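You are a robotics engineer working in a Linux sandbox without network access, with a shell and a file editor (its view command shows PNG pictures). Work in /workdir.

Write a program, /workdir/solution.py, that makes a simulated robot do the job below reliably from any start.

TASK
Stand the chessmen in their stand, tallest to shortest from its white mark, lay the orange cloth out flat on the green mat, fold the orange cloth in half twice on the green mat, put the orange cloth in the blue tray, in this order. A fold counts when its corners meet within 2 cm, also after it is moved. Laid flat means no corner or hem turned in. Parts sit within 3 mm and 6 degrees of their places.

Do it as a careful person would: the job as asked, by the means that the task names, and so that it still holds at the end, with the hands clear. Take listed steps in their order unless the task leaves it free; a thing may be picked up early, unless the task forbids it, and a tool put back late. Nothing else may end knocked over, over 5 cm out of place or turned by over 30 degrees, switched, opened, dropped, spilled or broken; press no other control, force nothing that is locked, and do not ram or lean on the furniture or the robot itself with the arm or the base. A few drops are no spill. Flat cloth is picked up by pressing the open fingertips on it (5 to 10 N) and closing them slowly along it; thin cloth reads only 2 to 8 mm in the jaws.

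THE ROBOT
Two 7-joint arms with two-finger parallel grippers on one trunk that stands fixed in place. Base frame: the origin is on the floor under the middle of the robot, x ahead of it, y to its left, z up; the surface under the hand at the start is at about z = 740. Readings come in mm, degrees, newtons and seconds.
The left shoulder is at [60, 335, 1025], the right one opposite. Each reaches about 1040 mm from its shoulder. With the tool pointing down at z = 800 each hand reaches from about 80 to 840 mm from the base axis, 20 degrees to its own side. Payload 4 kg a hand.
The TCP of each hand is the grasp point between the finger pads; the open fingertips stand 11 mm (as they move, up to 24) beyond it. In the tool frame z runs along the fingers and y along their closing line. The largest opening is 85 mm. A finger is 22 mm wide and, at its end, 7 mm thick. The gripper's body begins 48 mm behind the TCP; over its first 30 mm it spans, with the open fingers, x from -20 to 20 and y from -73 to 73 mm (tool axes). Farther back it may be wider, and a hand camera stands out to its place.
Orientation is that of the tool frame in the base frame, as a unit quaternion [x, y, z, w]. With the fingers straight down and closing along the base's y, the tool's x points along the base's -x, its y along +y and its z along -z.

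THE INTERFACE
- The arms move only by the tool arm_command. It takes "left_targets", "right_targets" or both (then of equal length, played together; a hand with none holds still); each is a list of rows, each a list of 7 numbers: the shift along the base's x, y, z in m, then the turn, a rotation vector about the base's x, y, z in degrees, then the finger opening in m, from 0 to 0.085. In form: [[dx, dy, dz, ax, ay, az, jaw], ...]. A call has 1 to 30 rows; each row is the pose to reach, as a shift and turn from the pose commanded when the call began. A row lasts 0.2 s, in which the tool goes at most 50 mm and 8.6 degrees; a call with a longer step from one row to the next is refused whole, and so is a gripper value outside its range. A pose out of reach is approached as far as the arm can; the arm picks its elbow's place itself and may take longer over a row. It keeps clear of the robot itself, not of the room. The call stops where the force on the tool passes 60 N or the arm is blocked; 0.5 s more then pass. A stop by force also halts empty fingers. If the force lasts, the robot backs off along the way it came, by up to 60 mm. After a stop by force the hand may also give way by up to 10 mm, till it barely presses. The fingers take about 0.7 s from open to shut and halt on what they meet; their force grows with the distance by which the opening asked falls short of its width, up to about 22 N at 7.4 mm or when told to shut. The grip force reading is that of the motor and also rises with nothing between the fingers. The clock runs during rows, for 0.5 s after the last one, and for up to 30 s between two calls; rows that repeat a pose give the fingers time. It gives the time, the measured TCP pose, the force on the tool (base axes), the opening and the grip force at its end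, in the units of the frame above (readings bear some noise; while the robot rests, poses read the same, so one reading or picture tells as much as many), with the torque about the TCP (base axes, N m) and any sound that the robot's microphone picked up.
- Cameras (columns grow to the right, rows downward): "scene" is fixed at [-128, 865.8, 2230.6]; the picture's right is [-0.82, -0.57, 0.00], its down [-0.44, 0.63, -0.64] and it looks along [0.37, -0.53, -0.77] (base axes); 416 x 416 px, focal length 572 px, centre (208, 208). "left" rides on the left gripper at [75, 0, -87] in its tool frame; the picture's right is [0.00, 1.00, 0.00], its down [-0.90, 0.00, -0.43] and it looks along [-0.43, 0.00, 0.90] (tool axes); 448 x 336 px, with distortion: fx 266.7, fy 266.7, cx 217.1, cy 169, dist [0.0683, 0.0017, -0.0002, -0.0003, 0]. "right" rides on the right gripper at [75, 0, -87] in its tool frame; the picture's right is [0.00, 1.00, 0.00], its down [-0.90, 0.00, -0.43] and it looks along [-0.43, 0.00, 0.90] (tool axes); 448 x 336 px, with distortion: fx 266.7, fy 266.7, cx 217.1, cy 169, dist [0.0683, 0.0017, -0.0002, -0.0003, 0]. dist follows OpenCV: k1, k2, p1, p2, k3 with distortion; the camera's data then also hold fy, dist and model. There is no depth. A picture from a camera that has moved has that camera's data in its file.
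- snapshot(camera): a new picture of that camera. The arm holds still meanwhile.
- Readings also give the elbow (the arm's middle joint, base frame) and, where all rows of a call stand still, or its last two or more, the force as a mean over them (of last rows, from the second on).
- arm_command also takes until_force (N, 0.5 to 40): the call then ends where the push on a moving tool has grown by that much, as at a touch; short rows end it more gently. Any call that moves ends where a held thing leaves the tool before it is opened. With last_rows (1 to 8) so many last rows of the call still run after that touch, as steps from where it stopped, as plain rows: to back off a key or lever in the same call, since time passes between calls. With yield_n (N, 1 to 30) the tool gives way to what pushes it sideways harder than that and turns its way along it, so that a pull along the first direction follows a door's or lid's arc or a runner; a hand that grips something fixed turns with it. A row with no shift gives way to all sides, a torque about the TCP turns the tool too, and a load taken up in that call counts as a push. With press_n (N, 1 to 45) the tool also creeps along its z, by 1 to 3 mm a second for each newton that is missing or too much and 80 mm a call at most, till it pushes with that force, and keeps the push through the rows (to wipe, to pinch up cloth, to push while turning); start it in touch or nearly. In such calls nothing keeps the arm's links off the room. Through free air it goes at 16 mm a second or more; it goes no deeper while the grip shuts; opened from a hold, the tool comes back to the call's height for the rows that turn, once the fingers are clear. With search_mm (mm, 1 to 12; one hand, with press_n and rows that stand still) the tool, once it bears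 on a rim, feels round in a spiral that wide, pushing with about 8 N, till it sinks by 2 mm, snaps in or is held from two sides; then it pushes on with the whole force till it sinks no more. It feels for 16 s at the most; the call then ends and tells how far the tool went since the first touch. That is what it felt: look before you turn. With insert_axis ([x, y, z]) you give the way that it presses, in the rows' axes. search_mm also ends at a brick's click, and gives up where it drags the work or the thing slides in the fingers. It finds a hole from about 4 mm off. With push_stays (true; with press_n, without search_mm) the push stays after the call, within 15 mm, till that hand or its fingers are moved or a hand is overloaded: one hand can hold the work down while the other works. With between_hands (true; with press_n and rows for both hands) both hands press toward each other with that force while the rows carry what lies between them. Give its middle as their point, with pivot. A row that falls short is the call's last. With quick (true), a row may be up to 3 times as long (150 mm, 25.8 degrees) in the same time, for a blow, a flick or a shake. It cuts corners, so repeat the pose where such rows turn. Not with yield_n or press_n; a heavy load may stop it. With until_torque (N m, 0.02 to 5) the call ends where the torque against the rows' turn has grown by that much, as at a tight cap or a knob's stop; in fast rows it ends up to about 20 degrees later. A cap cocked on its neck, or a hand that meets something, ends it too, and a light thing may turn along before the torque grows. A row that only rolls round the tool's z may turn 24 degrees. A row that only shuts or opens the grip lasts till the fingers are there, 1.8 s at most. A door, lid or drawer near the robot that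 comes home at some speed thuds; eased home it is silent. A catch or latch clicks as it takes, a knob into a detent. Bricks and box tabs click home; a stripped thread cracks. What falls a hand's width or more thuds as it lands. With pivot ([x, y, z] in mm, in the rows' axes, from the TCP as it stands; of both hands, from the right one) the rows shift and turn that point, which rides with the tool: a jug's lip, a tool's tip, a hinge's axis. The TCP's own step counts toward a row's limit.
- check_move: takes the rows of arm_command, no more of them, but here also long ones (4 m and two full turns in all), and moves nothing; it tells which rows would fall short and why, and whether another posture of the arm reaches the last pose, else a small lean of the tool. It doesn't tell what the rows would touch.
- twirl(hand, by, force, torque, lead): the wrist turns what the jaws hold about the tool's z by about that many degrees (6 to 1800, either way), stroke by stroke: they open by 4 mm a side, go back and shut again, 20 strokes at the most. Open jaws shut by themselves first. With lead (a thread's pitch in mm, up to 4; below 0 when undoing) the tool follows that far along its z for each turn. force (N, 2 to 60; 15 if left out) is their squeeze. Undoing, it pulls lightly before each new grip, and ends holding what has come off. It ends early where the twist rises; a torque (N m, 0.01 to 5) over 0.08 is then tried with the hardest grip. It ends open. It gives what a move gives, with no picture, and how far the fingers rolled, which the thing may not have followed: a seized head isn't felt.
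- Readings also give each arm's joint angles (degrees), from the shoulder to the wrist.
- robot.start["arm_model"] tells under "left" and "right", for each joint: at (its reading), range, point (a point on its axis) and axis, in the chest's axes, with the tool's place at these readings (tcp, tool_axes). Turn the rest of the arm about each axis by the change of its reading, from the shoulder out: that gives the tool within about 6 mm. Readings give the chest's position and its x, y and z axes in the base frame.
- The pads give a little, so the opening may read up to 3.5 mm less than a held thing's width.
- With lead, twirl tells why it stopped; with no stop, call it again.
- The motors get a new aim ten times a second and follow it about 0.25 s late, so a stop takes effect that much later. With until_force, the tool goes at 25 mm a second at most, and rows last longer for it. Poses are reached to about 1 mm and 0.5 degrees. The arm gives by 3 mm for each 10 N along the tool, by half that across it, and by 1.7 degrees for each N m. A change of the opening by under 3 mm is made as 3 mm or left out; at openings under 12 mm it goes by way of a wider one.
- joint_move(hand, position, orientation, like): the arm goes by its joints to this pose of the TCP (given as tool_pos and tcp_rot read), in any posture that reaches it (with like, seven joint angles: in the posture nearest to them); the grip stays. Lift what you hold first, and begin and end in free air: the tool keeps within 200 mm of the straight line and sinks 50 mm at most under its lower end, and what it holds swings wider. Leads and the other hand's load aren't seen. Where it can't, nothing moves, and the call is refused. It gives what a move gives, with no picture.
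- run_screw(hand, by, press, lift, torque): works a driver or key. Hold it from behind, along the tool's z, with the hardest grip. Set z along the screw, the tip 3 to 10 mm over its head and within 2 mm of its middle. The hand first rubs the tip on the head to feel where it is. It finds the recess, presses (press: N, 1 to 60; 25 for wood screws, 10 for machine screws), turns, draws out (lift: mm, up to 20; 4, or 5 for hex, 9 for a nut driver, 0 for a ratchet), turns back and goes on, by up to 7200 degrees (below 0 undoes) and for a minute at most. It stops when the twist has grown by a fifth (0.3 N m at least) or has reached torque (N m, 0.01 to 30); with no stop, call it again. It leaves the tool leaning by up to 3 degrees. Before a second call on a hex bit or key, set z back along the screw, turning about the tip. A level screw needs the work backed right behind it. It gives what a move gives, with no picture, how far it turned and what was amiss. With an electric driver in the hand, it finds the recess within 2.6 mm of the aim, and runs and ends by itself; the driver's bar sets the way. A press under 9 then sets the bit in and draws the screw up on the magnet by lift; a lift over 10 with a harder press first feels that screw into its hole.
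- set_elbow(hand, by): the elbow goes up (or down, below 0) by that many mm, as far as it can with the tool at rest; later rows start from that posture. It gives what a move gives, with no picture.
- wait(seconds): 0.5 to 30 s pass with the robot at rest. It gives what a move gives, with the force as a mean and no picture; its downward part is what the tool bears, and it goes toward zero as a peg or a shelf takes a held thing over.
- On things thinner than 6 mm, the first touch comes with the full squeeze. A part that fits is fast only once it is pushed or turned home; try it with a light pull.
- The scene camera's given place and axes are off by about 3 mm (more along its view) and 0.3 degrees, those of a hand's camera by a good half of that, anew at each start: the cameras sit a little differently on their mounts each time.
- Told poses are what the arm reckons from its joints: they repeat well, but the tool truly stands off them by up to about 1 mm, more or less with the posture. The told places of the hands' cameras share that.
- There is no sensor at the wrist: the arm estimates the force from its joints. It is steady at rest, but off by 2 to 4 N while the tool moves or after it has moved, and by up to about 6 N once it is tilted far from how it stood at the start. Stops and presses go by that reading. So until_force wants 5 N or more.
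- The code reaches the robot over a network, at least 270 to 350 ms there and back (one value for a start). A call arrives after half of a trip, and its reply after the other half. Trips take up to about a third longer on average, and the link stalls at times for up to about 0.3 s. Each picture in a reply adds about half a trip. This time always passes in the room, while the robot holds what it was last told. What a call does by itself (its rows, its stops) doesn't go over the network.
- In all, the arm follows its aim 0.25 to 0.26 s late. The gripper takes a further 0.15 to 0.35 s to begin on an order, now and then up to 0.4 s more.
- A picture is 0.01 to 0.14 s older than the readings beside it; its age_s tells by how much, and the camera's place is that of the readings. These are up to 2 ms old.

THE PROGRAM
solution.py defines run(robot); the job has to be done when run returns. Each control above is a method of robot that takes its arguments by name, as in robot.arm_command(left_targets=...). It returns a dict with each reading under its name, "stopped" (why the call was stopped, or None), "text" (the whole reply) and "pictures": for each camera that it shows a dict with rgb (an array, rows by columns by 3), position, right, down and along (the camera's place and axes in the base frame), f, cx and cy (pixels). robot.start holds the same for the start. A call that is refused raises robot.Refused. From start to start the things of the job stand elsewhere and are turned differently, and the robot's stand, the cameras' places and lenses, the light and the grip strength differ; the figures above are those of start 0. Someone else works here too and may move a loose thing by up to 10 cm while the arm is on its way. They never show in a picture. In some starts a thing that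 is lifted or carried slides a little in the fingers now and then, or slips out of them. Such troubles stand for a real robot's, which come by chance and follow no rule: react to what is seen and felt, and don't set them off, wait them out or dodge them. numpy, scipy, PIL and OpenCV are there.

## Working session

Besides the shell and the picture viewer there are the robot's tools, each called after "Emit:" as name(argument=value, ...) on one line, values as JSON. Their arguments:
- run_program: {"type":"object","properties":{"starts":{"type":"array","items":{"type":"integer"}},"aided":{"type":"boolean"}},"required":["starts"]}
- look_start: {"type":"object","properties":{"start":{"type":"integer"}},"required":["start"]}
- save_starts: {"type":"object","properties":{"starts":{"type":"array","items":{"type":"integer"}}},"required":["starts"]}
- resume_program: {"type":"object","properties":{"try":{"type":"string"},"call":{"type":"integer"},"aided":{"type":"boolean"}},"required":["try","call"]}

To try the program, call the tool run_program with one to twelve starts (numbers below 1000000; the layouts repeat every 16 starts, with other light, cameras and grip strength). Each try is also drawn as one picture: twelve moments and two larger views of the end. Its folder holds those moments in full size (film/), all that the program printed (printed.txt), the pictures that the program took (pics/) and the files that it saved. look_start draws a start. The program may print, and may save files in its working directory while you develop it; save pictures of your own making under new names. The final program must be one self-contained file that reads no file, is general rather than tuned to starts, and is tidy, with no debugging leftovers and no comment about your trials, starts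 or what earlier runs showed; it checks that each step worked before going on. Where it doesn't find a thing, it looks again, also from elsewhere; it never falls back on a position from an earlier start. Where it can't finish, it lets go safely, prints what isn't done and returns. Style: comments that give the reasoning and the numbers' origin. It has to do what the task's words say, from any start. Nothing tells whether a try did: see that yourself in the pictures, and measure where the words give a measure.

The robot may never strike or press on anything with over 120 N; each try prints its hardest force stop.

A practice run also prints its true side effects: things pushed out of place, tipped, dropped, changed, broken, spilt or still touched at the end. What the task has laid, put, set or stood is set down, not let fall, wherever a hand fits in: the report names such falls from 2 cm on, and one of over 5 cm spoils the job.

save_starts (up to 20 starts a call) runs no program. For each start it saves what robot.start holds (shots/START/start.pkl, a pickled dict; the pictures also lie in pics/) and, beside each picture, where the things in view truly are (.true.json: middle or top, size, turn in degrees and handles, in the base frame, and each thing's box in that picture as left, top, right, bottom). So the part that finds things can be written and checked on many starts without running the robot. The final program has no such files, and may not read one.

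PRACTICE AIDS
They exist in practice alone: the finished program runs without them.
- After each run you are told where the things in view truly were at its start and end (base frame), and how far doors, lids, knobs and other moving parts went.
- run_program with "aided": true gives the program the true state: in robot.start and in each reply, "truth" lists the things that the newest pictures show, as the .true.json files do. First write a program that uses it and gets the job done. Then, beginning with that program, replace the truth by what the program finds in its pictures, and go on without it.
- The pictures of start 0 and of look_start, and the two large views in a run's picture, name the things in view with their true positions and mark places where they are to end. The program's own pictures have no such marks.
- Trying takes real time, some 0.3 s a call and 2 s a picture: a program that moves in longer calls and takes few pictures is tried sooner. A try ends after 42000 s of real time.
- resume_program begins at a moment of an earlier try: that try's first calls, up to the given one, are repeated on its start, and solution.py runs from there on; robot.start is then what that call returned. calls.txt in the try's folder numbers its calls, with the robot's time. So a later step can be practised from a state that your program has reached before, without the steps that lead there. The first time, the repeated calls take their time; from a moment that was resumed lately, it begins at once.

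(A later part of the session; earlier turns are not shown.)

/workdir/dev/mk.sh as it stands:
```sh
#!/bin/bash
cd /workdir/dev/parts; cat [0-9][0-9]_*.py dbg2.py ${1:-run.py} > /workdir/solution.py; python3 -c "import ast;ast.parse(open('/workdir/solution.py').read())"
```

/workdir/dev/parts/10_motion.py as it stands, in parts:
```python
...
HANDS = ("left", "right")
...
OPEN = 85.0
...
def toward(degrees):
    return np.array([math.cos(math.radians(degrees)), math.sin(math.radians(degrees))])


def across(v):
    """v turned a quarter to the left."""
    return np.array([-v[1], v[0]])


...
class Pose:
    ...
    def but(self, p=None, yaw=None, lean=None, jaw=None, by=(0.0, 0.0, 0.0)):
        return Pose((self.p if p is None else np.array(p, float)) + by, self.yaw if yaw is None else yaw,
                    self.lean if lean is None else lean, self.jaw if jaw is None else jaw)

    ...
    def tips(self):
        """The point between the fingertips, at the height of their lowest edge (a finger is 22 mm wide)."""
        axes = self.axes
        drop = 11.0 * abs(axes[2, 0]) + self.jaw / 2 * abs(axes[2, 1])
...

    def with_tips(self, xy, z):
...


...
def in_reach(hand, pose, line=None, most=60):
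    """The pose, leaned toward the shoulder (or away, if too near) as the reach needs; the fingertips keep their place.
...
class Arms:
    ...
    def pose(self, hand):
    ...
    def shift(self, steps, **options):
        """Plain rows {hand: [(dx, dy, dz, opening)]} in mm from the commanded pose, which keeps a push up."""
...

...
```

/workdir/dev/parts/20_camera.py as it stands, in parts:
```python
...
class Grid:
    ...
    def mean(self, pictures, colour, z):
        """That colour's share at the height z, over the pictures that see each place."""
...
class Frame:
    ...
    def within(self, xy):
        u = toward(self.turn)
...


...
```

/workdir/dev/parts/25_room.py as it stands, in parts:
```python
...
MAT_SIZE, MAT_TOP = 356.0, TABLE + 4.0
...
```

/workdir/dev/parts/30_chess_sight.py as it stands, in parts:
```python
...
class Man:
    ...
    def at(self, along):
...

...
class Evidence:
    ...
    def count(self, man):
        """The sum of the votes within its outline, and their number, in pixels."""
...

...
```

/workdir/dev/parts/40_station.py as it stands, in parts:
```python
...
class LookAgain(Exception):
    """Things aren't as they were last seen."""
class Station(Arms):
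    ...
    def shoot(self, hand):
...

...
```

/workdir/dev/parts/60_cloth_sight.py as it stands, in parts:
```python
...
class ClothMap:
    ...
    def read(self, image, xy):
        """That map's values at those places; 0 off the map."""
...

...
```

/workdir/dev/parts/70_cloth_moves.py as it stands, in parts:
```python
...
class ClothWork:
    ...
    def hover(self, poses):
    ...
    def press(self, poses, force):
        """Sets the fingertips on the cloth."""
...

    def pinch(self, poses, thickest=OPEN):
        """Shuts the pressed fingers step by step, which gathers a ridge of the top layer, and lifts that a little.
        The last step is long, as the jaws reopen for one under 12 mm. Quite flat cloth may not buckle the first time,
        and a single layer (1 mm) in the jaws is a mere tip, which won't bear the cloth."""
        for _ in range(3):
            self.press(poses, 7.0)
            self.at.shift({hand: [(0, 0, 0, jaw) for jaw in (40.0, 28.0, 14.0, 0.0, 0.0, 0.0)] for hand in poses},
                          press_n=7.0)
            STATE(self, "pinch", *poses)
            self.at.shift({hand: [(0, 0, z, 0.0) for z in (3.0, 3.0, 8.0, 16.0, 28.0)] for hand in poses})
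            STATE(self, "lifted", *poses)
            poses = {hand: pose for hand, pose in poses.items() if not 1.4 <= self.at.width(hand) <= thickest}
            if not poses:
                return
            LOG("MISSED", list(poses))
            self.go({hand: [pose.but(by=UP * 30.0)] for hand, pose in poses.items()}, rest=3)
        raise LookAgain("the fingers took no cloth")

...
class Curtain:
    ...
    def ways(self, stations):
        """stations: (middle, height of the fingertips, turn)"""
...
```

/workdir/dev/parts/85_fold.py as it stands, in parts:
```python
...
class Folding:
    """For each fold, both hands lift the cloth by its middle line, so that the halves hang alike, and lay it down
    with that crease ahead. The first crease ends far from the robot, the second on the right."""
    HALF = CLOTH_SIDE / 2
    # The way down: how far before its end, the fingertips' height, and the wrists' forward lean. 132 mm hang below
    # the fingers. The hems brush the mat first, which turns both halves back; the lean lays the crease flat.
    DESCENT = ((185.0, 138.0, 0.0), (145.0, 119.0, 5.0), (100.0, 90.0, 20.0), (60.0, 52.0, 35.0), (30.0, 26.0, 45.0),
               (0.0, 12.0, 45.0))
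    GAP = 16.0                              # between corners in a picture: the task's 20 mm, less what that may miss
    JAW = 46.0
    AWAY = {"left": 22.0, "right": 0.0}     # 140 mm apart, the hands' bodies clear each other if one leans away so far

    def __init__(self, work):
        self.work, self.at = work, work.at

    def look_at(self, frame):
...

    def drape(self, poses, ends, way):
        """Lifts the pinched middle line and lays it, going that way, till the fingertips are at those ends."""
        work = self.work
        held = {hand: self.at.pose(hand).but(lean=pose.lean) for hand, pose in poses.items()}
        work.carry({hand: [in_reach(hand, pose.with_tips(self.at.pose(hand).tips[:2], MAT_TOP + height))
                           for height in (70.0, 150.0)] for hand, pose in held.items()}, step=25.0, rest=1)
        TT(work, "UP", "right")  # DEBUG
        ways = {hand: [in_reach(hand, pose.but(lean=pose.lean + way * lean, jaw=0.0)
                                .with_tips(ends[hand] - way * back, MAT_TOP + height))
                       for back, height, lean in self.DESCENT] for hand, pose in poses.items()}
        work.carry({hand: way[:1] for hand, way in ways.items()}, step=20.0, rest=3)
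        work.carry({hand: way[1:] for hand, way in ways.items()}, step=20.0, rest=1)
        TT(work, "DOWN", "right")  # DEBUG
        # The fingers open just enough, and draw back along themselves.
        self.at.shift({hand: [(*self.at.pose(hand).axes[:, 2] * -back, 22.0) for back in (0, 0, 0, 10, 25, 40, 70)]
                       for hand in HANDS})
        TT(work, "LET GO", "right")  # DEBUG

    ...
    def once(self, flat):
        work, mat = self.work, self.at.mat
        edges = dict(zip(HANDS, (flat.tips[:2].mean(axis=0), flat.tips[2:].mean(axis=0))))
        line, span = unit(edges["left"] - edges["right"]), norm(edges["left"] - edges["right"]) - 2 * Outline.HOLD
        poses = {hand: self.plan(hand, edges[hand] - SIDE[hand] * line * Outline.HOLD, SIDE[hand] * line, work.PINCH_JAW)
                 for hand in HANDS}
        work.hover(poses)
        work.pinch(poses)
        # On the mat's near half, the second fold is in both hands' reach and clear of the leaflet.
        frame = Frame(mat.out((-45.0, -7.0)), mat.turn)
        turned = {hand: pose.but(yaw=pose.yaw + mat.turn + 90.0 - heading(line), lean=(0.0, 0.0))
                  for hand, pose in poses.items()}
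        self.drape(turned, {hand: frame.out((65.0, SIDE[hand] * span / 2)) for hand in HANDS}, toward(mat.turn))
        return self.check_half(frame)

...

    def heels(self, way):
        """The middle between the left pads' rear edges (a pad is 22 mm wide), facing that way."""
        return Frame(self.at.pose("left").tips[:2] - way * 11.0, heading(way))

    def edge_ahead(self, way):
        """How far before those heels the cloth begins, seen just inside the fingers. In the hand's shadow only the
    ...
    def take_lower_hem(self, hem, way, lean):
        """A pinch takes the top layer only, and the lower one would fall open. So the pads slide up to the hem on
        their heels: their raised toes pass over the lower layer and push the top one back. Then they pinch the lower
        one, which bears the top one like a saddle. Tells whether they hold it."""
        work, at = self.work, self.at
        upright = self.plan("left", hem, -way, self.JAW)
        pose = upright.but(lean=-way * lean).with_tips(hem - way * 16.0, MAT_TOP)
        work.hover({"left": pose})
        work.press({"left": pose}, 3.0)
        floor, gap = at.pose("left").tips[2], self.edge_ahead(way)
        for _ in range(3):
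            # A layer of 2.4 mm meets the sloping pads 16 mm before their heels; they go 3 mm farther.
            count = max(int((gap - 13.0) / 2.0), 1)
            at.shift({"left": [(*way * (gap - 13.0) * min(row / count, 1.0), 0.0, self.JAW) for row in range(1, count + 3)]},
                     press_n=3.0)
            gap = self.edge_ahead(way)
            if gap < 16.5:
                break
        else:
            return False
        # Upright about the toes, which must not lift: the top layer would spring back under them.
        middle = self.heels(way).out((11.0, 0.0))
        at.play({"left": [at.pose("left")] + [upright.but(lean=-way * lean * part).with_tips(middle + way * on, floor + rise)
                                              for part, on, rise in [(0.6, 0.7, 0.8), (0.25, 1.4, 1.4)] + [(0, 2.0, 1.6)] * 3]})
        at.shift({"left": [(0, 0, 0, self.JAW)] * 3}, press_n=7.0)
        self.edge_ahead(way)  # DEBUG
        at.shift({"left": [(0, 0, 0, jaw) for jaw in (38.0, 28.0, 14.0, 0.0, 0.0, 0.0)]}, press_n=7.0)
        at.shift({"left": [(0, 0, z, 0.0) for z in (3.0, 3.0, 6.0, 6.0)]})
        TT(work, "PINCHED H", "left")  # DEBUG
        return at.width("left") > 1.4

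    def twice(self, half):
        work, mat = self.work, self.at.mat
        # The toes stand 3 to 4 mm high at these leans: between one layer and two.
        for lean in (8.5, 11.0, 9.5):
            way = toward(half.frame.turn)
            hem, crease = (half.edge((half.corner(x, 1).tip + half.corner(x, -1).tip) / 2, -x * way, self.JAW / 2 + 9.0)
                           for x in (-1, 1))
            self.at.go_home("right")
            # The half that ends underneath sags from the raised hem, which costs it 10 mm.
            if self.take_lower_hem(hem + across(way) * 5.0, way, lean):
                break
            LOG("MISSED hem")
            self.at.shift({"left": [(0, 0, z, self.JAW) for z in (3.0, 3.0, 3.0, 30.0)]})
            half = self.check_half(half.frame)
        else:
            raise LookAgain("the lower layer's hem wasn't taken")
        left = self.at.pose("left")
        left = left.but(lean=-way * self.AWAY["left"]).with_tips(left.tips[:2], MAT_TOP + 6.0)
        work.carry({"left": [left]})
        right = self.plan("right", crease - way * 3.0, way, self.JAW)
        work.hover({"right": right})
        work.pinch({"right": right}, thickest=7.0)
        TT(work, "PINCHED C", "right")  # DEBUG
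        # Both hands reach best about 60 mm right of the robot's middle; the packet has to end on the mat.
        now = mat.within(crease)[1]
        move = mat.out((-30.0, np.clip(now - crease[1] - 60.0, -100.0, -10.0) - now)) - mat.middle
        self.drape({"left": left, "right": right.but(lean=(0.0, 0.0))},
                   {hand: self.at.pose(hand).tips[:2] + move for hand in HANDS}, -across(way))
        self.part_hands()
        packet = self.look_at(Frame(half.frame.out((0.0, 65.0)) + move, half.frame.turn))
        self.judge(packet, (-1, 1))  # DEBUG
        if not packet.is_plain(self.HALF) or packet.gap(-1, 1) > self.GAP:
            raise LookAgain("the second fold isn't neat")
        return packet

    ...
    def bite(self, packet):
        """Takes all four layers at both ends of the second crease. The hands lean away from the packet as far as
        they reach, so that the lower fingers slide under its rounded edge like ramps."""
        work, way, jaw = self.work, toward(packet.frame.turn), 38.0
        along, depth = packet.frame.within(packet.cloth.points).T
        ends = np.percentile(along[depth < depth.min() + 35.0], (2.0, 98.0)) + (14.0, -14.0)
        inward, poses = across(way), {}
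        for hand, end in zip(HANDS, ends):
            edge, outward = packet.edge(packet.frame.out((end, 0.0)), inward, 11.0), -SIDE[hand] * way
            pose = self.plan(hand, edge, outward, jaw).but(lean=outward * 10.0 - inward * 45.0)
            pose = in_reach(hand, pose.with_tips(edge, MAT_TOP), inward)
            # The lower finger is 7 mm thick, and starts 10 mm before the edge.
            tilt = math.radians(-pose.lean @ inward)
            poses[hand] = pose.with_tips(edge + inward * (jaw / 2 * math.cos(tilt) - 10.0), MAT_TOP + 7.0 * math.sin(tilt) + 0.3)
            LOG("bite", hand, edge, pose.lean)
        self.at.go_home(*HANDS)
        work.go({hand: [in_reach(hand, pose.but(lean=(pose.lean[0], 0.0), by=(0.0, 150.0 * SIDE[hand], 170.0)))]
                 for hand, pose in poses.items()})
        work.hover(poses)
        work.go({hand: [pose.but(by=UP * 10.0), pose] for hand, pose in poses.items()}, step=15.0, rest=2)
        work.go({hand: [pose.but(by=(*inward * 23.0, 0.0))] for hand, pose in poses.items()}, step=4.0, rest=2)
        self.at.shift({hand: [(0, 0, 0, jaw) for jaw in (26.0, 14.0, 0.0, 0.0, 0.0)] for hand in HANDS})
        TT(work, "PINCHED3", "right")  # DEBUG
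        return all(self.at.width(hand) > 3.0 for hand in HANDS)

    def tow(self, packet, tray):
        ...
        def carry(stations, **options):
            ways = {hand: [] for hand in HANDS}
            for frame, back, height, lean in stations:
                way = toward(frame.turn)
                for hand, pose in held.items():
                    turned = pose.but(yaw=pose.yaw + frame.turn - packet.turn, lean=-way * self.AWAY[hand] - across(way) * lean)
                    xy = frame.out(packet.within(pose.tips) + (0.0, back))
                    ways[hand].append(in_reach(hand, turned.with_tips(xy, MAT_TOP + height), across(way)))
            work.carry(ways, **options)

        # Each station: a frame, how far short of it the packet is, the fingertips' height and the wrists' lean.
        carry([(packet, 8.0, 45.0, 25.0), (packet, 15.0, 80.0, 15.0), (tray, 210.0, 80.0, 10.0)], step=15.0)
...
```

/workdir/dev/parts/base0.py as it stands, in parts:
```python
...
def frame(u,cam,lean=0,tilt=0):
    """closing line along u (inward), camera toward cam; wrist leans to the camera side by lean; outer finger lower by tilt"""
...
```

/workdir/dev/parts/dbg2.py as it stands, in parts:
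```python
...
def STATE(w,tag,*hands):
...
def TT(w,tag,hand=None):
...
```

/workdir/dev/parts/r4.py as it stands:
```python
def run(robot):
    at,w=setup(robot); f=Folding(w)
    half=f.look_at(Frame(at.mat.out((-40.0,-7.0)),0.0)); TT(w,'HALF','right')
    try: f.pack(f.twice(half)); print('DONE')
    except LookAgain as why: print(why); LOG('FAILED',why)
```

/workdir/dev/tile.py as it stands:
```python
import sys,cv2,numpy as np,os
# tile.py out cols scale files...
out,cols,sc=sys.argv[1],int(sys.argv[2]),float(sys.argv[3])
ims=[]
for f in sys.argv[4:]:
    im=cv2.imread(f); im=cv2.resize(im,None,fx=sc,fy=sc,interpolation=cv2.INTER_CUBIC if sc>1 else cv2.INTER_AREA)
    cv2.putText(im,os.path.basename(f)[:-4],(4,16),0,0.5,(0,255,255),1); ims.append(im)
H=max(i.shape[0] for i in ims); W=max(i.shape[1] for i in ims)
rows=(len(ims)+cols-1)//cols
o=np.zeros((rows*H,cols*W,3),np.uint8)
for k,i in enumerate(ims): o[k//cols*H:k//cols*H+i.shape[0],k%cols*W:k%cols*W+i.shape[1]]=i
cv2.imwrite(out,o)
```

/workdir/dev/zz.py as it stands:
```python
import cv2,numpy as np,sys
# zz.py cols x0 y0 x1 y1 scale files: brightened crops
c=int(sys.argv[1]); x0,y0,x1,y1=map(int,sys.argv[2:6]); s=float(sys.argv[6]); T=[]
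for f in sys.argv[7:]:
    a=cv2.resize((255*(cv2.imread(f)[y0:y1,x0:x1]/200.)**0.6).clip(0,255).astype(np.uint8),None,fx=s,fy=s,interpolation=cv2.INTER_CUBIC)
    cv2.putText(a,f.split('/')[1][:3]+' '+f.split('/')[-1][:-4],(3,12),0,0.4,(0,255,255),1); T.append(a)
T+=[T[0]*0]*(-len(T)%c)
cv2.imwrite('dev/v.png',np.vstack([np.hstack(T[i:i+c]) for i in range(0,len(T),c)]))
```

```bash
cd /workdir && cat runs/112_start111/pics/000_left.json; echo; cat runs/112_start97/pics/000_left.json; echo; sed -n 272,285p dev/parts/30_chess_sight.py; sed -n 1,70p dev/parts/50_chess.py
```

```text
{"position": [435.9, 184.7, 1122.8], "right": [-0.0027, 1.0, 0.0033], "down": [0.9034, 0.0011, 0.429], "along": [0.429, 0.0041, -0.9034], "f": 266.7, "cx": 217.1, "cy": 169.0, "fy": 266.7, "dist": [0.0683, 0.0017, -0.0002, -0.0003, 0], "model": "radial", "age_s": 0.044}
{"position": [378.1, 80.8, 1148.1], "right": [-0.0003, 1.0, 0.0006], "down": [0.9023, 0.0, 0.4311], "along": [0.4311, 0.0005, -0.9023], "f": 266.7, "cx": 217.1, "cy": 169.0, "fy": 266.7, "dist": [0.0683, 0.0017, -0.0002, -0.0003, 0], "model": "radial", "age_s": 0.044}
        if new and share > 0.72 and norm(man.sole - sole) < 12.0:
            fits.append(fit)
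    # Standing in a hole counts a little for that hole's kind: it tells the two pawns apart, and makes up for the
    # king's thin cross. The queen's own outline outweighs it four times.
    votes = np.array([[fit[kind][1] - 2.0 * min(norm(fit[kind][0].sole - hole), 30.0) for fit in fits]
                      for kind, hole in zip(ROW, holes)]).reshape(len(ROW), -1)
    row = [None] * len(ROW)
    for slot, index in zip(*optimize.linear_sum_assignment(-votes)):
        row[slot] = fits[index][ROW[slot]][0]
    return row


# ---- Step 1: the chessmen

class Chess:
    """Stands the chessmen in their stand with the left hand, on whose side they are."""
    HAND = "left"
    JAW = 32.0                              # 6 mm of play on each side of a chessman
    CLEAR = TABLE + 108.0                   # over a king in the stand, by 16 mm
    # A hole leaves 1 mm of play. After a miss the aim is tried again a little off, mostly along the camera's view.
    PECKS = ((0, 0), (0, 0), (1.3, 0), (-1.3, 0), (0, 1.3), (0, -1.3))

    def __init__(self, station):
        self.at = station
        self.stand, self.row = None, [None] * len(ROW)

    # -- Where things are

    def hole(self, slot):
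        """Where the sole of that place's chessman belongs."""
        return self.stand.out((HOLES[slot], 0.0, STAND_TOP - HOLE_DEPTH))

    def seated(self, slot):
        man = self.row[slot]
        return man is not None and man.tilt < 6.0 and norm(man.sole - self.hole(slot)) < 6.0

    def others(self, slot):
        return [man for other, man in enumerate(self.row) if man is not None and other != slot]

    def obstacles(self, slot=None):
        top = np.moveaxis(np.mgrid[-130:131:10, -26:27:13, STAND_TOP:STAND_TOP + 1], 0, -1).reshape(-1, 3)
        return np.concatenate([leaflet_points(self.at.leaflet), self.stand.out(top),
                               *[man.rings.reshape(-1, 3) for man in self.others(slot)]])

    def ground(self, xy):
        on_stand = (np.abs(self.stand.within(xy)) < np.array(STAND_SIZE) / 2).all(axis=-1)
        return np.where(on_stand, STAND_TOP, self.at.ground(xy))

    def find_stand(self, turn):
        pictures = self.at.survey(self.HAND, turn)
        stand = find_stand(pictures, self.stand)
        if stand is None:
            raise LookAgain("the stand isn't in view")
        self.stand = stand
        return pictures

    def take_stock(self, turn):
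        """Finds the stand and the chessmen in wide views, and tells the chessmen apart in close ones."""
        self.at.shift({self.HAND: [(0, 0, 0, OPEN)]})
        wide = self.find_stand(turn)
        if turn > 0 and None in self.row:       # one may have rolled across the mat
            wide += self.at.survey(self.HAND, turn, ((380, 60, 0), (560, 20, 0), (480, -140, 30)))
        self.row = [None] * len(ROW)
        holes = [self.hole(slot) for slot in range(len(ROW))]
        fits = [fit_man(pawn, best_views(pawn, wide, ())) for pawn in (Man("pawn", hole) for hole in holes)]
        filled = [hole for hole, (pawn, _, share) in zip(holes, fits) if share > 0.3 and norm(pawn.sole - hole) < 10.0]
        loose = [np.append(xy, self.ground(xy)) for xy in find_standing(wide)
                 if self.may_be_man(xy) and min(norm(xy - hole[:2]) for hole in holes) > 14.0][:9]
        soles = filled + loose
        close = [self.look_at_slant(sole, soles) for sole in sorted(loose, key=lambda sole: sole[1])]
        close += [self.look_at_row(along) for along in (-170.0, -85.0, 0.0, 85.0, 170.0) if filled]
        self.row = name_standing(soles, close, holes)
        standing = self.others(None)
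        for guess in find_lying(wide, standing, self.ground) if None in self.row else ():
            missing = [kind for kind, man in zip(ROW, self.row) if man is None]
            if missing and self.may_be_man(guess.middle[:2]):
                man, _, share = fit_lying(set(missing), guess, [Evidence(self.look_down(guess), guess, standing)])
                LOG("   lying", guess.middle, man.kind, man.middle, man.axis, share)
                if share > 0.6:
                    self.row[[kind == man.kind and known is None for kind, known in zip(ROW, self.row)].index(True)] = man
```

```bash
cd /workdir && python3 - <<'EOF'
import glob,cv2,numpy as np,re
for s in list(range(200,216))+[223,239,255,271]:
    o=[]
    for h in ('left','right','scene'):
        a=cv2.imread('shots/%d/pics/000_%s.png'%(s,h))[:200,:,::-1].reshape(-1,3).astype(float)
        g=a[(a.min(1)>35)&(a.max(1)<1.35*a.min(1))]
        o.append(int(np.percentile(g,60,axis=0).mean()) if len(g)>100 else 0)
    print(s,o,end='; ')
EOF
python3 dev/tile.py dev/v.png 4 0.75 shots/{15,223,239,255}/pics/000_left.png $(ls runs/112_start111/pics/*_left.png | sed -n '10p;11p;12p;13p;200p;210p;215p;220p')
```

```text
200 [117, 110, 148]; 201 [114, 126, 137]; 202 [147, 142, 153]; 203 [134, 112, 128]; 204 [112, 129, 175]; 205 [93, 108, 136]; 206 [98, 131, 163]; 207 [131, 122, 127]; 208 [136, 139, 163]; 209 [99, 112, 163]; 210 [139, 145, 139]; 211 [88, 107, 130]; 212 [124, 145, 137]; 213 [121, 122, 173]; 214 [135, 122, 131]; 215 [118, 110, 178]; 223 [97, 140, 142]; 239 [98, 118, 125]; 255 [110, 98, 155]; 271 [133, 145, 152]; 
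```

View /workdir/dev/v.png

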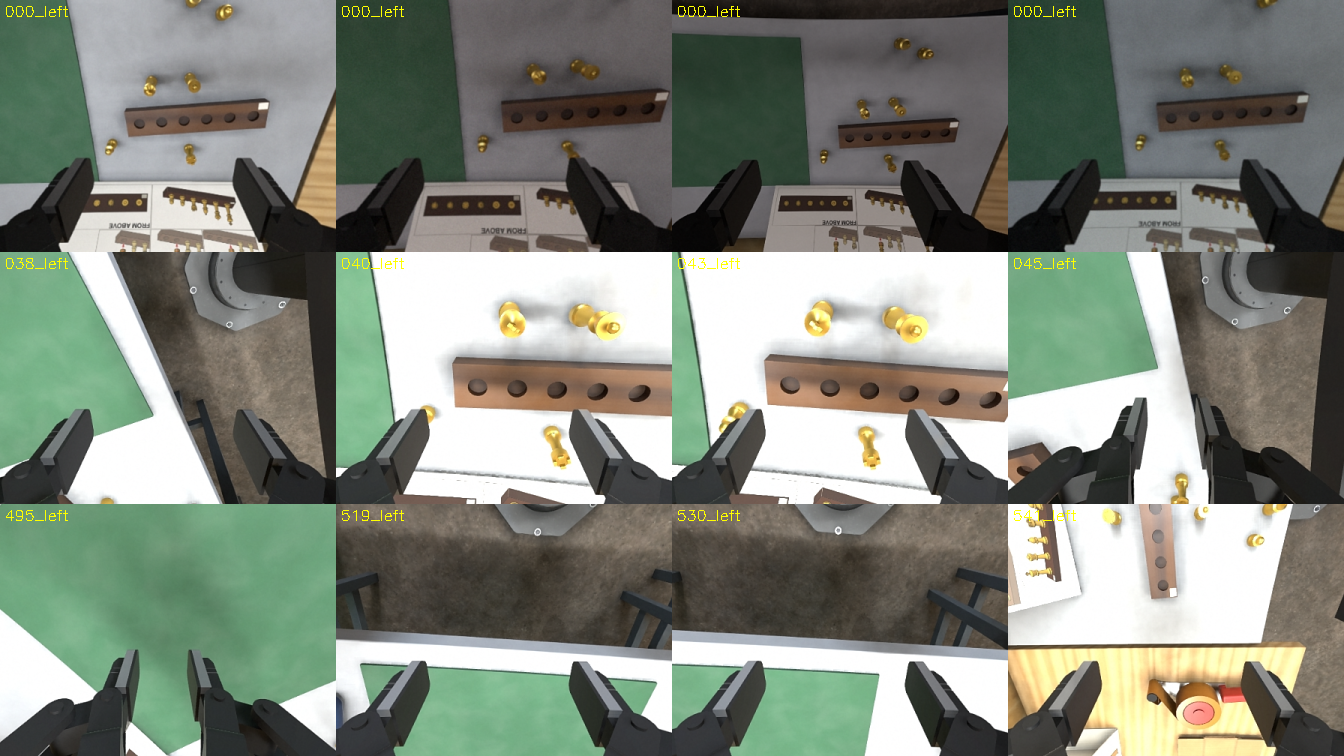

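```bash
cd /workdir && for s in 102 106 110 96 97 98 99 103 107 109 105; do echo "== $s"; awk '/^FLAT/{f=1} f' runs/112_start$s/log.txt | awk '/^JUDGE/{j++} j>=2' | grep -E "^(plan|PINCHED [HC]|UP|DOWN c|  pinch|  lifted|  press.* r )" | sed -E 's/top ([0-9]+).*//; s/ y-?[0-9]+ l[0-9]+//; s/ t[0-9]+//; s/ c[0-9]+//; s/\[\[\[/[/; s/\]\]//' | head -9 | tr '\n' ';' | cut -c1-900; echo; done
```

```text
== 102
plan left [494.5 -33.8] 0.00;PINCHED H 2.80 85.20 [491 92 748] [492 89 745] [488 -161 745] [490 -157 759 ;plan right [640.5 -37.7] 0.00;  press r [641 -37 767] F [-3.6 -1. 7.9] w46.8;  pinch r [642 -35 770] F [-0.1 1.4 7.2] w6.8;  lifted r [640 -38 792] F [-0.6 0.4 -0.5] w4.3;PINCHED C 2.80 4.30 [501 93 747] [501 89 745] [496 -159 745] [499 -155 759 ;UP 2.80 4.30 [487 -6 782] [493 -14 784] [488 -58 782] [503 -84 788 ;DOWN 1.90 4.30 [473 71 750] [472 68 749] [462 59 746] [463 55 745 ;

== 106
plan left [496.9 -83.2] 0.00;PINCHED H 2.70 85.00 [487 -210 745] [491 41 745] [491 42 747] [488 -209 747 ;plan right [642. -87.7] 0.00;  press r [643 -87 765] F [-1.1 0.3 7.5] w56.6;  pinch r [644 -85 770] F [1.5 1.9 7.1] w3.9;  lifted r [642 -88 791] F [-0.5 -0.3 -0.9] w3.9;PINCHED C 2.70 3.90 [496 -208 745] [502 41 745] [504 43 746] [498 -207 747 ;UP 2.70 3.90 [488 -94 782] [496 -72 785] [489 -58 782] [487 -102 785 ;DOWN 2.70 3.50 [461 28 746] [471 37 746] [473 41 751] [462 23 745 ;

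== 110
plan left [452. 18.4] 0.00;PINCHED H 2.00 85.30 [440 -113 747] [440 139 747] [440 138 745] [440 -111 745 ;plan right [599. 13.9] 0.00;  press r [599 14 766] F [-4.1 -2.2 7. ] w46.7;  pinch r [600 16 769] F [-2.4 0. 7.7] w4.3;  lifted r [598 14 792] F [-3.1 -1.2 0.2] w2.9;PINCHED C 2.00 2.90 [453 -112 746] [453 143 746] [452 141 745] [452 -110 745 ;UP 2.00 2.90 [445 -4 779] [446 33 779] [442 27 779] [446 -2 780 ;DOWN 2.00 2.30 [416 54 745] [428 72 747] [423 69 745] [418 60 745 ;

== 96
plan left [397. -79.] 0.00;PINCHED H 2.00 85.20 [389 -205 746] [389 44 745] [392 42 747] [386 -209 748 ;plan right [543. -83.] 0.00;  press r [543 -83 767] F [-1.6 -0.7 6.6] w46.4;  pinch r [544 -82 770] F [-1.7 3. 7.7] w4.4;  lifted r [543 -84 794] F [0.7 0.1 1.1] w4.4;PINCHED C 2.00 4.40 [400 -204 746] [402 47 745] [405 44 747] [399 -208 748 ;UP 2.00 4.40 [389 -99 783] [391 -65 778] [385 -52 796] [388 -102 780 ;DOWN 2.00 4.40 [366 35 746] [371 44 746] [370 36 749] [365 32 745 ;

== 97
plan left [448. -130.1] 0.00;PINCHED H 2.80 84.80 [437 -258 745] [437 -253 751] [442 -1 746] [441 -7 745 ;plan right [594. -136.5] 0.00;  press r [594 -137 767] F [-3.1 0.4 7.1] w46.0;  pinch r [595 -134 770] F [1.7 2.5 6.7] w5.2;  lifted r [594 -137 792] F [0.3 0.9 -1. ] w4.8;PINCHED C 2.80 4.80 [446 -257 745] [447 -253 752] [459 -2 746] [454 -7 745 ;UP 2.80 4.80 [443 -137 775] [441 -155 781] [443 -117 779] [446 -126 778 ;DOWN 2.80 4.40 [415 -15 746] [416 -23 745] [426 -6 747] [423 -8 746 ;

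== 98
plan left [403.5 17.8] 0.00;PINCHED H 2.30 85.30 [389 -109 745] [391 141 745] [394 144 746] [389 -110 747 ;plan right [549.6 12.2] 0.00;  press r [550 12 767] F [-3.5 -2. 8.7] w46.8;  pinch r [551 14 770] F [0.3 1.1 7.5] w6.5;  lifted r [549 11 792] F [-0.1 0. -1.7] w2.9;PINCHED C 2.30 2.90 [399 -108 745] [406 143 745] [410 146 746] [400 -109 747 ;UP 2.30 2.90 [390 3 781] [397 38 781] [396 43 779] [394 -9 780 ;DOWN 2.30 2.90 [371 67 746] [380 73 747] [384 75 749] [372 57 745 ;

== 99
plan left [349.8 68.1] 0.00;PINCHED H 2.60 85.10 [339 -57 745] [341 -59 746] [347 190 747] [342 193 745 ;plan right [495.1 63.7] 0.00;  press r [495 64 767] F [1.4 -1.3 7.1] w46.5;  pinch r [496 65 770] F [1.8 -0.4 6.1] w3.3;  lifted r [495 63 794] F [2.5 -0.4 1.1] w3.3;PINCHED C 2.60 3.30 [350 -55 745] [351 -58 746] [361 192 747] [356 194 745 ;UP 2.60 3.30 [344 64 780] [343 58 780] [354 107 781] [347 91 781 ;DOWN 2.60 3.30 [319 92 746] [317 84 745] [335 102 749] [325 100 746 ;

== 103
plan left [403.4 -81.7] 0.00;PINCHED H 2.40 85.00 [397 42 745] [393 -205 745] [393 -208 746] [395 39 750 ;plan right [549.4 -85.7] 0.00;  press r [550 -86 767] F [-0.2 -0.1 6.4] w46.5;  pinch r [550 -85 770] F [1.9 0.9 6.4] w1.8;  lifted r [549 -86 793] F [1.1 0.1 0.3] w1.8;PINCHED C 2.40 1.80 [415 44 745] [402 -205 745] [402 -206 746] [413 41 749 ;UP 2.40 1.80 [398 -74 781] [404 -103 784] [398 -117 796] [386 -64 811 ;DOWN 2.10 1.80 [366 36 745] [369 26 745] [362 13 745] [359 16 751 ;

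== 107
plan left [449. -38.7] 0.00;PINCHED H 3.20 85.10 [438 -166 745] [440 84 745] [441 87 746] [442 -158 751 ;plan right [594.9 -45.3] 0.00;  press r [595 -45 767] F [-1.5 -2.9 7.1] w46.4;  pinch r [596 -45 770] F [0. -2.4 6.2] w5.8;  lifted r [594 -45 792] F [0.9 -0.4 -0.9] w1.9;PINCHED C 1.90 1.90 [454 -163 745] [453 87 745] [453 90 747] [458 -154 751 ;UP 1.90 1.90 [451 -43 777] [437 0 790] [435 2 787] [457 -50 786 ;DOWN 1.90 1.90 [431 67 752] [441 75 760] [420 73 745] [431 55 745 ;

== 109
plan left [349.9 -80.5] 0.00;PINCHED H 0.90 85.20 [337 48 745] [347 -213 761] [341 -218 745] [338 39 745 ;plan left [348.8 -77.1] 0.00;PINCHED H 2.70 85.20 [336 47 745] [343 -199 761] [341 -218 745] [337 39 745 ;plan right [489. -83.] 0.00;  press r [489 -83 767] F [-1.7 -2. 6.9] w46.5;  pinch r [490 -83 770] F [-0.2 -2.1 7.6] w8.4;  lifted r [489 -83 795] F [0.5 -1.1 0.6] w2.1;PINCHED C 2.70 2.10 [348 41 745] [359 -198 762] [356 -219 745] [346 37 745 ;

== 105
plan left [401.5 72.6] 0.00;PINCHED H 1.50 85.10 [387 -69 745] [403 -81 745] [403 215 745] [385 173 752 ;plan right [547.7 69.6] 0.00;  press r [548 70 766] F [-2.1 1. 5.8] w46.9;  pinch r [550 70 769] F [-2.4 -0.2 7.8] w0.0;  lifted r [548 68 782] F [-0.8 1.3 -1.5] w0.0;  press r [548 70 766] F [-3.5 0.1 6.5] w46.9;  pinch r [549 70 769] F [-0.2 0.4 6.3] w0.0;  lifted r [548 69 784] F [-1.5 -0.2 -1.3] w0.0;
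```

```bash
cd /workdir && python3 - <<'EOF'
import re,numpy as np
for d in ['110_start58','111_start58']+['112_start%d'%s for s in (102,106,110,96,97,98,99,103,107,109,105)]:
    L=open('runs/%s/log.txt'%d).read().split('\n')
    i=[k for k,l in enumerate(L) if l.startswith('PINCHED H')][0]
    def C(l):
        P=np.array(re.findall(r'-?\d+',l[l.index('[[['):l.index(' top')]),float).reshape(4,3); return P
    j=[k for k in range(i) if L[k].startswith(('JUDGE','HALF'))][-1]
    A,B=C(L[j]),C(L[i]); o=np.lexsort((A[:,2],A[:,1]>A[:,1].mean()))
    A,B=A[o],B[o]
    go=[l for l in L[i:] if l.startswith('  go')][0]; y=float(re.findall(r'-?\d+',go)[2])
    pl=[l for l in L[:i] if l.startswith('plan left')][-1]
    print(d[4:],pl[10:24],'hand y',y,'true mid low/top %.1f %.1f'%((A[0,1]+A[2,1])/2,(A[1,1]+A[3,1])/2),'drawn R',(B-A)[:2,1],'L',(B-A)[2:,1],'dx',(B-A)[:,0])
EOF
```

```text
start58 [492.9 -89.3]  hand y -90.0 true mid low/top -88.5 -87.0 drawn R [22. 22.] L [-23. -23.] dx [-12.  -8. -11.  -9.]
start58 [493. -89.7] 0 hand y -90.0 true mid low/top -88.5 -87.0 drawn R [22. 21.] L [-24. -23.] dx [-12.  -7.  -9.  -7.]
start102 [494.5 -33.8]  hand y -33.0 true mid low/top -37.5 -34.0 drawn R [23. 23.] L [-20. -20.] dx [-13. -11.  -9.  -7.]
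start106 [496.9 -83.2]  hand y -82.0 true mid low/top -86.5 -85.5 drawn R [24. 23.] L [-20. -19.] dx [-14. -12. -11. -10.]
start110 [452. 18.4] 0. hand y 18.0 true mid low/top 13.5 13.5 drawn R [23. 21.] L [-23. -22.] dx [-13. -12. -13. -14.]
start96 [397. -79.] 0. hand y -79.0 true mid low/top -83.5 -88.0 drawn R [26. 26.] L [-20. -17.] dx [-14. -15. -11.  -9.]
start97 [448. -130.1]  hand y -130.0 true mid low/top -136.0 -132.0 drawn R [26. 26.] L [-19. -16.] dx [-13. -12. -11. -10.]
start98 [403.5 17.8] 0 hand y 18.0 true mid low/top 12.5 13.0 drawn R [27. 26.] L [-20. -18.] dx [-15. -15. -13. -11.]
start99 [349.8 68.1] 0 hand y 69.0 true mid low/top 64.5 60.5 drawn R [25. 27.] L [-18. -17.] dx [-14. -13.  -9.  -5.]
start103 [403.4 -81.7]  hand y -82.0 true mid low/top -84.0 -88.5 drawn R [24. 25.] L [-19. -17.] dx [-12. -13. -10.  -9.]
start107 [449. -38.7] 0 hand y -38.0 true mid low/top -39.5 -34.5 drawn R [22. 21.] L [-25. -23.] dx [-13. -11. -12. -11.]
start109 [349.9 -80.5]  hand y -85.0 true mid low/top -88.0 -82.5 drawn R [16. 14.] L [-19. -14.] dx [-11. -10. -14. -14.]
start105 [401.5 72.6] 0 hand y 71.0 true mid low/top 67.0 62.5 drawn R [ 0. 16.] L [  0. -37.] dx [  0. -17.   0. -16.]
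```

```bash
cd /workdir && for s in 105 109 98; do grep -E "^GAPS|  press.* l " runs/112_start$s/log.txt | tail -4 | cut -c1-100; done; grep -h -E "^leans|IN TRAY" runs/112_*/log.txt; L() { ls runs/112_start$1/pics/*_left.png | tail -$2 | head -$3; }; python3 dev/zz.py 4 110 120 330 260 1.45 $(L 105 4 4) $(L 109 8 8) $(L 98 4 4)
```

```text
  press t635 l [382 72 768] y0 l8 F [-0.7 -1. 2. ] w46.4
GAPS [25.2 25. 25.2 25.2] [374. 72.2] 745.27
GAPS [11.8 12. 12.2 12.2] [386.7 72.3] 745.27
GAPS [10.8 10.5 10.8 10.8] [388.4 71.5] 746.56
  press t689 l [330 -77 769] y0 l11 F [1. -0.4 1.9] w45.9
GAPS [21.2 21.8 34. 35.8] [322.6 -76.7] 746.01
GAPS [7.8 8.2 20. 23.2] [337. -76.9] 744.17
GAPS [5.8 5.8 17.5 20.8] [340.3 -78.8] 745.12
  press t617 l [385 18 767] y-0 l9 F [1. 1.5 1.8] w46.3
GAPS [23.2 23.2 23.8 24. ] [376.9 18.5] 744.36
GAPS [12.5 12.5 12.8 12.8] [388.1 18.6] 744.16
GAPS [12.2 12.2 12.5 12.5] [389.5 18.1] 745.38
leans [-16.2 20.9] [-6.6 -18.6]
IN TRAY [-82.4 -82.7] [73.7 79.6] 5.05
leans [-20.2 21.9] [-1.8 -19.8]
IN TRAY [-81.6 -81.4] [74.1 80.1] 5.00
leans [-23.1 20. ] [1.1 -19.9]
IN TRAY [-84.4 -84.9] [77.8 84.1] 7.64
leans [-25.9 35.3] [2.2 -19.8]
IN TRAY [-90.2 -97.9] [74.8 72.8] 9.31
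leans [-22.4 6.6] [1.5 -19.8]
IN TRAY [-77.8 -73.6] [76.2 81.3] 0.99
leans [-26.2 -12.9] [-4.8 -19.4]
IN TRAY [-74.7 -65.7] [78.9 85.7] -1.48
```

View /workdir/dev/v.png

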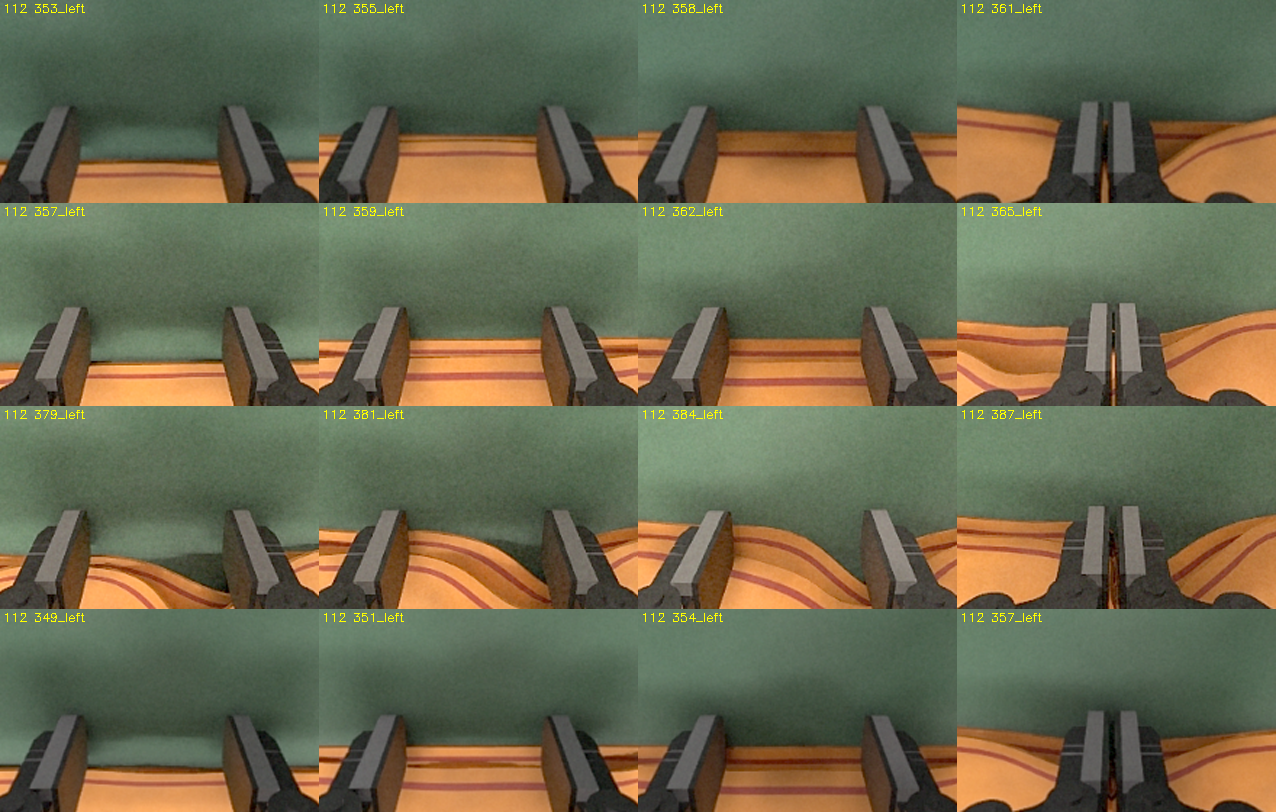

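```bash
cd /workdir && python3 - <<'EOF'
p='/workdir/dev/parts/85_fold.py'; s=open(p).read()
def R(a,b,n=1):
    global s
    assert s.count(a)>=1,a
    s=s.replace(a,b)
R('''    DESCENT = ((185.0, 138.0, 0.0), (145.0, 119.0, 5.0), (100.0, 90.0, 20.0), (60.0, 52.0, 35.0), (30.0, 26.0, 45.0),
               (0.0, 12.0, 45.0))''','''    DESCENT = ((185.0, 138.0), (145.0, 119.0), (100.0, 90.0), (60.0, 52.0), (30.0, 26.0), (0.0, 12.0))''')
R("def drape(self, poses, ends, way):","def drape(self, poses, ends, way, leans):")
R("for back, height, lean in self.DESCENT]","for (back, height), lean in zip(self.DESCENT, leans)]")
R("for hand in HANDS}, toward(mat.turn))","for hand in HANDS}, toward(mat.turn),\n                   (0.0, 5.0, 20.0, 35.0, 45.0, 45.0))")
R('''self.drape({"left": left, "right": right.but(lean=(0.0, 0.0))},
                   {hand: self.at.pose(hand).tips[:2] + move for hand in HANDS}, -across(way))''',
'''self.drape({"left": left.but(lean=-way * 8.0), "right": right.but(lean=way * 7.0)},
                   {hand: self.at.pose(hand).tips[:2] + move for hand in HANDS}, -across(way), (45.0,) * 6)''')
R('work.press({"left": pose}, 3.0)','work.press({"left": pose}, 6.0)')
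R('press_n=3.0)','press_n=5.0)')
R('''            self.at.shift({"left": [(0, 0, z, self.JAW) for z in (3.0, 3.0, 3.0, 30.0)]})
''','''            self.unpinch("left")
''')
R('''        work.hover({"right": right})
        work.pinch({"right": right}, thickest=7.0)
        TT(work, "PINCHED C", "right")  # DEBUG
''','''        self.take_crease(right, way)
''')
R('''        at.shift({"left": [(0, 0, 0, self.JAW)] * 3}, press_n=7.0)
        self.edge_ahead(way)  # DEBUG
        at.shift({"left": [(0, 0, 0, jaw) for jaw in (38.0, 28.0, 14.0, 0.0, 0.0, 0.0)]}, press_n=7.0)
        at.shift({"left": [(0, 0, z, 0.0) for z in (3.0, 3.0, 6.0, 6.0)]})
        TT(work, "PINCHED H", "left")  # DEBUG
        return at.width("left") > 1.4
''','''        at.shift({"left": [(0, 0, 0, self.JAW)] * 3}, press_n=7.0)
        self.edge_ahead(way)  # DEBUG
        width = self.gather("left", 6.0)
        TT(work, "PINCHED H", "left")  # DEBUG
        return width > 1.6

    def take_crease(self, pose, way):
        """Pinches both layers at the first crease: doubled, they read 3 to 5 mm, and the top one alone 2 mm."""
        self.work.hover({"right": pose})
        for out in (0.0, 3.0, 5.0, 1.0):
            self.at.shoot("right")  # DEBUG
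            self.work.go({"right": [pose.but(by=(*way * out, 25.0))]})
            self.work.press({"right": pose.but(by=(*way * out, 0.0))}, 7.0)
            width = self.gather("right", 20.0)
            TT(self.work, "PINCHED C", "right")  # DEBUG
            if 2.5 < width < 7.0:
                return
            self.unpinch("right")
        raise LookAgain("the first crease wasn't taken")
''')
R('''    def heels(self, way):''','''    def gather(self, hand, lift):
        """Shuts the pressed fingers as in a pinch, and lifts them so far; gives the opening."""
        self.at.shift({hand: [(0, 0, 0, jaw) for jaw in (38.0, 28.0, 14.0, 0.0, 0.0, 0.0)]}, press_n=7.0)
        STATE(self.work, "pinch", hand)
        self.at.shift({hand: [(0, 0, z, 0.0) for z in (3.0, 3.0, lift / 2, lift, lift)]})
        return self.at.width(hand)

    def unpinch(self, hand):
        """Undoes a pinch: opened while they press, the fingers spread its ridge again."""
        now = self.at.pose(hand)
        self.work.press({hand: now.with_tips(now.tips[:2], MAT_TOP)}, 7.0)
        self.at.shift({hand: [(0, 0, 0, jaw) for jaw in (14.0, 22.0, 30.0, 38.0, self.JAW, self.JAW)]}, press_n=7.0)
        self.at.shift({hand: [(0, 0, z, self.JAW) for z in (5.0, 25.0)]})
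        TT(self.work, "UNPINCHED", hand)  # DEBUG

    def heels(self, way):''')
R('''        return all(self.at.width(hand) > 3.0 for hand in HANDS)''','''        return self.at.width("left") > 3.0 and self.at.width("right") > 1.5''')
R('''                    xy = frame.out(packet.within(pose.tips) + (0.0, back))
                    ways[hand].append(in_reach(hand, turned.with_tips(xy, MAT_TOP + height), across(way)))
''','''                    xy = frame.out(packet.within(pose.tips) + (0.0, back))
                    turned = in_reach(hand, turned.with_tips(xy, MAT_TOP + height), across(way))
                    # A hand that has to lean over the packet rolls the crease on, by 0.3 mm to the degree.
                    ways[hand].append(turned.but(by=(*across(way) * 0.3 * (turned.lean @ across(way) + lean), 0.0)))
''')
open(p,'w').write(s)
p='/workdir/dev/parts/70_cloth_moves.py'; s=open(p).read()
R("def pinch(self, poses, thickest=OPEN):","def pinch(self, poses):")
R("if not 1.4 <= self.at.width(hand) <= thickest}","if self.at.width(hand) < 1.4}")
open(p,'w').write(s)
EOF
echo "Folding.GAP=30.0" >> dev/parts/r4.py; bash dev/mk.sh r4.py; python3 dev/undef.py
```

```text
(no output)
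```

Emit:
resume_program(try="063_start58", call=276, aided=true)

```text
start 58: the program ran to its end; ended at 711 s after 75 calls; force stops 0; side effects: polishing cloth is still touched; picture: runs/114_start58/film.png
truly, at the start (base frame, mm): walnut display stand middle [637.0, 287.0, 750.0], turned -81.0 degrees; brass king middle [475.0, 137.0, 780.0], turned -68.0 degrees; brass queen middle [476.0, 380.0, 775.0], turned 122.0 degrees; brass bishop middle [550.0, 230.0, 770.0], turned -24.0 degrees; brass rook middle [550.0, 143.0, 765.0], turned 138.0 degrees; brass pawn middle [481.0, 196.0, 761.0], turned 138.0 degrees; brass pawn middle [460.0, 331.0, 761.0], turned -12.0 degrees; orange cloth middle [835.0, -335.0, 758.0], its own corners [[755.0, -291.0, 749.0], [752.0, -386.0, 751.0], [935.0, -331.0, 741.0], [875.0, -206.0, 741.0]], 35% lying open; green mat top [612.0, -80.0, 744.0], turned 90.0 degrees; blue tray top [556.0, -390.0, 744.0], turned 85.0 degrees; blue tray middle [556.0, -390.0, 752.0], turned -95.0 degrees
truly, at the end (base frame, mm): walnut display stand middle [637.0, 288.0, 750.0], turned -82.0 degrees; brass king middle [622.0, 392.0, 792.0], turned -52.0 degrees; brass queen middle [628.0, 350.0, 787.0], turned 142.0 degrees; brass bishop middle [634.0, 309.0, 782.0], turned -4.0 degrees; brass rook middle [640.0, 267.0, 777.0], turned 157.0 degrees; brass pawn middle [646.0, 226.0, 773.0], turned 155.0 degrees; brass pawn middle [652.0, 184.0, 773.0], turned 4.0 degrees; orange cloth middle [576.0, -88.0, 752.0], its own corners [[513.0, -211.0, 747.0], [527.0, 43.0, 745.0], [529.0, 43.0, 746.0], [514.0, -210.0, 756.0]], 41% lying open; green mat top [612.0, -80.0, 744.0], turned 90.0 degrees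; blue tray top [556.0, -390.0, 744.0], turned 85.0 degrees; blue tray middle [556.0, -390.0, 752.0], turned -95.0 degrees; chessmen leaflet middle [886.0, 220.0, 873.0], turned -90.0 degrees
the first crease wasn't taken
```

```bash
cd /workdir && d=$(ls -d runs/* | tail -1); python3 dev/sm.py $d; grep -E "^(GAPS|PINCHED [HC]|UNP|UP|DOWN c|  pinch|    >)" $d/log.txt | cut -c1-150
```

```text
== 114_start58 g27 | g17 | g14 | g14 | H w2.9 | C w2.4 | C w0.0 | C w1.9 | C w2.4 | FAILED the first crease wasn't taken
GAPS [27. 27.2 27. 27. ] [467.5 -84.4] 744.16
GAPS [17. 17. 17.5 17.2] [479.8 -84.2] 744.18
GAPS [14. 14. 14.2 14.2] [483.9 -84.9] 744.38
GAPS [15. 15. 14. 14.] [487. -84.6] 745.76
  pinch t603 l [500 -85 770] y0 l0 F [-2.7 0.3 6.8] w4.8
PINCHED H c605 2.90 85.20 [[[488 -212 747] [489 40 745] [491 41 746] [489 -211 756]] top 772.00 max 253.02 pairs 2.24]
  pinch t625 r [645 -88 770] y-180 l0 F [-1.2 -1. 7.4] w6.8
PINCHED C c627 2.40 2.40 [[[495 -210 747] [497 42 745] [500 44 746] [496 -208 756]] top 790.00 max 254.05 pairs 3.61]
UNPINCHED c635 2.90 45.60 [[[495 -210 747] [496 42 745] [497 44 746] [496 -209 755]] top 787.00 max 254.01 pairs 2.24]
  pinch t644 r [648 -88 769] y-180 l1 F [0.5 0.2 6.6] w0.0
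PINCHED C c646 2.40 0.00 [[[503 -211 747] [512 43 745] [514 44 746] [504 -210 756]] top 788.00 max 255.24 pairs 2.24]
UNPINCHED c659 2.90 45.60 [[[503 -211 747] [512 43 745] [513 45 746] [504 -210 756]] top 788.00 max 256.20 pairs 2.24]
  pinch t672 r [649 -85 770] y-180 l1 F [-1.9 1.3 7.2] w7.6
PINCHED C c674 2.90 1.90 [[[503 -211 747] [528 42 745] [532 42 746] [504 -210 756]] top 789.00 max 254.66 pairs 4.00]
UNPINCHED c687 2.90 43.60 [[[503 -211 747] [525 42 745] [524 44 747] [504 -210 756]] top 788.00 max 255.86 pairs 2.24]
  pinch t700 r [645 -86 770] y-180 l0 F [1. 1.5 7.2] w5.5
PINCHED C c702 2.40 2.40 [[[513 -211 747] [534 41 745] [539 40 746] [514 -209 756]] top 799.00 max 252.87 pairs 5.10]
UNPINCHED c710 2.90 46.00 [[[513 -211 747] [527 43 745] [529 43 746] [514 -210 756]] top 789.00 max 254.50 pairs 2.00]
```

```bash
cd /workdir && d=$(ls -d runs/* | tail -1); python3 dev/tile.py dev/v.png 3 0.9 $(ls $d/pics/*_right.png | tail -12 | head -9)
```

```text
(no output)
```

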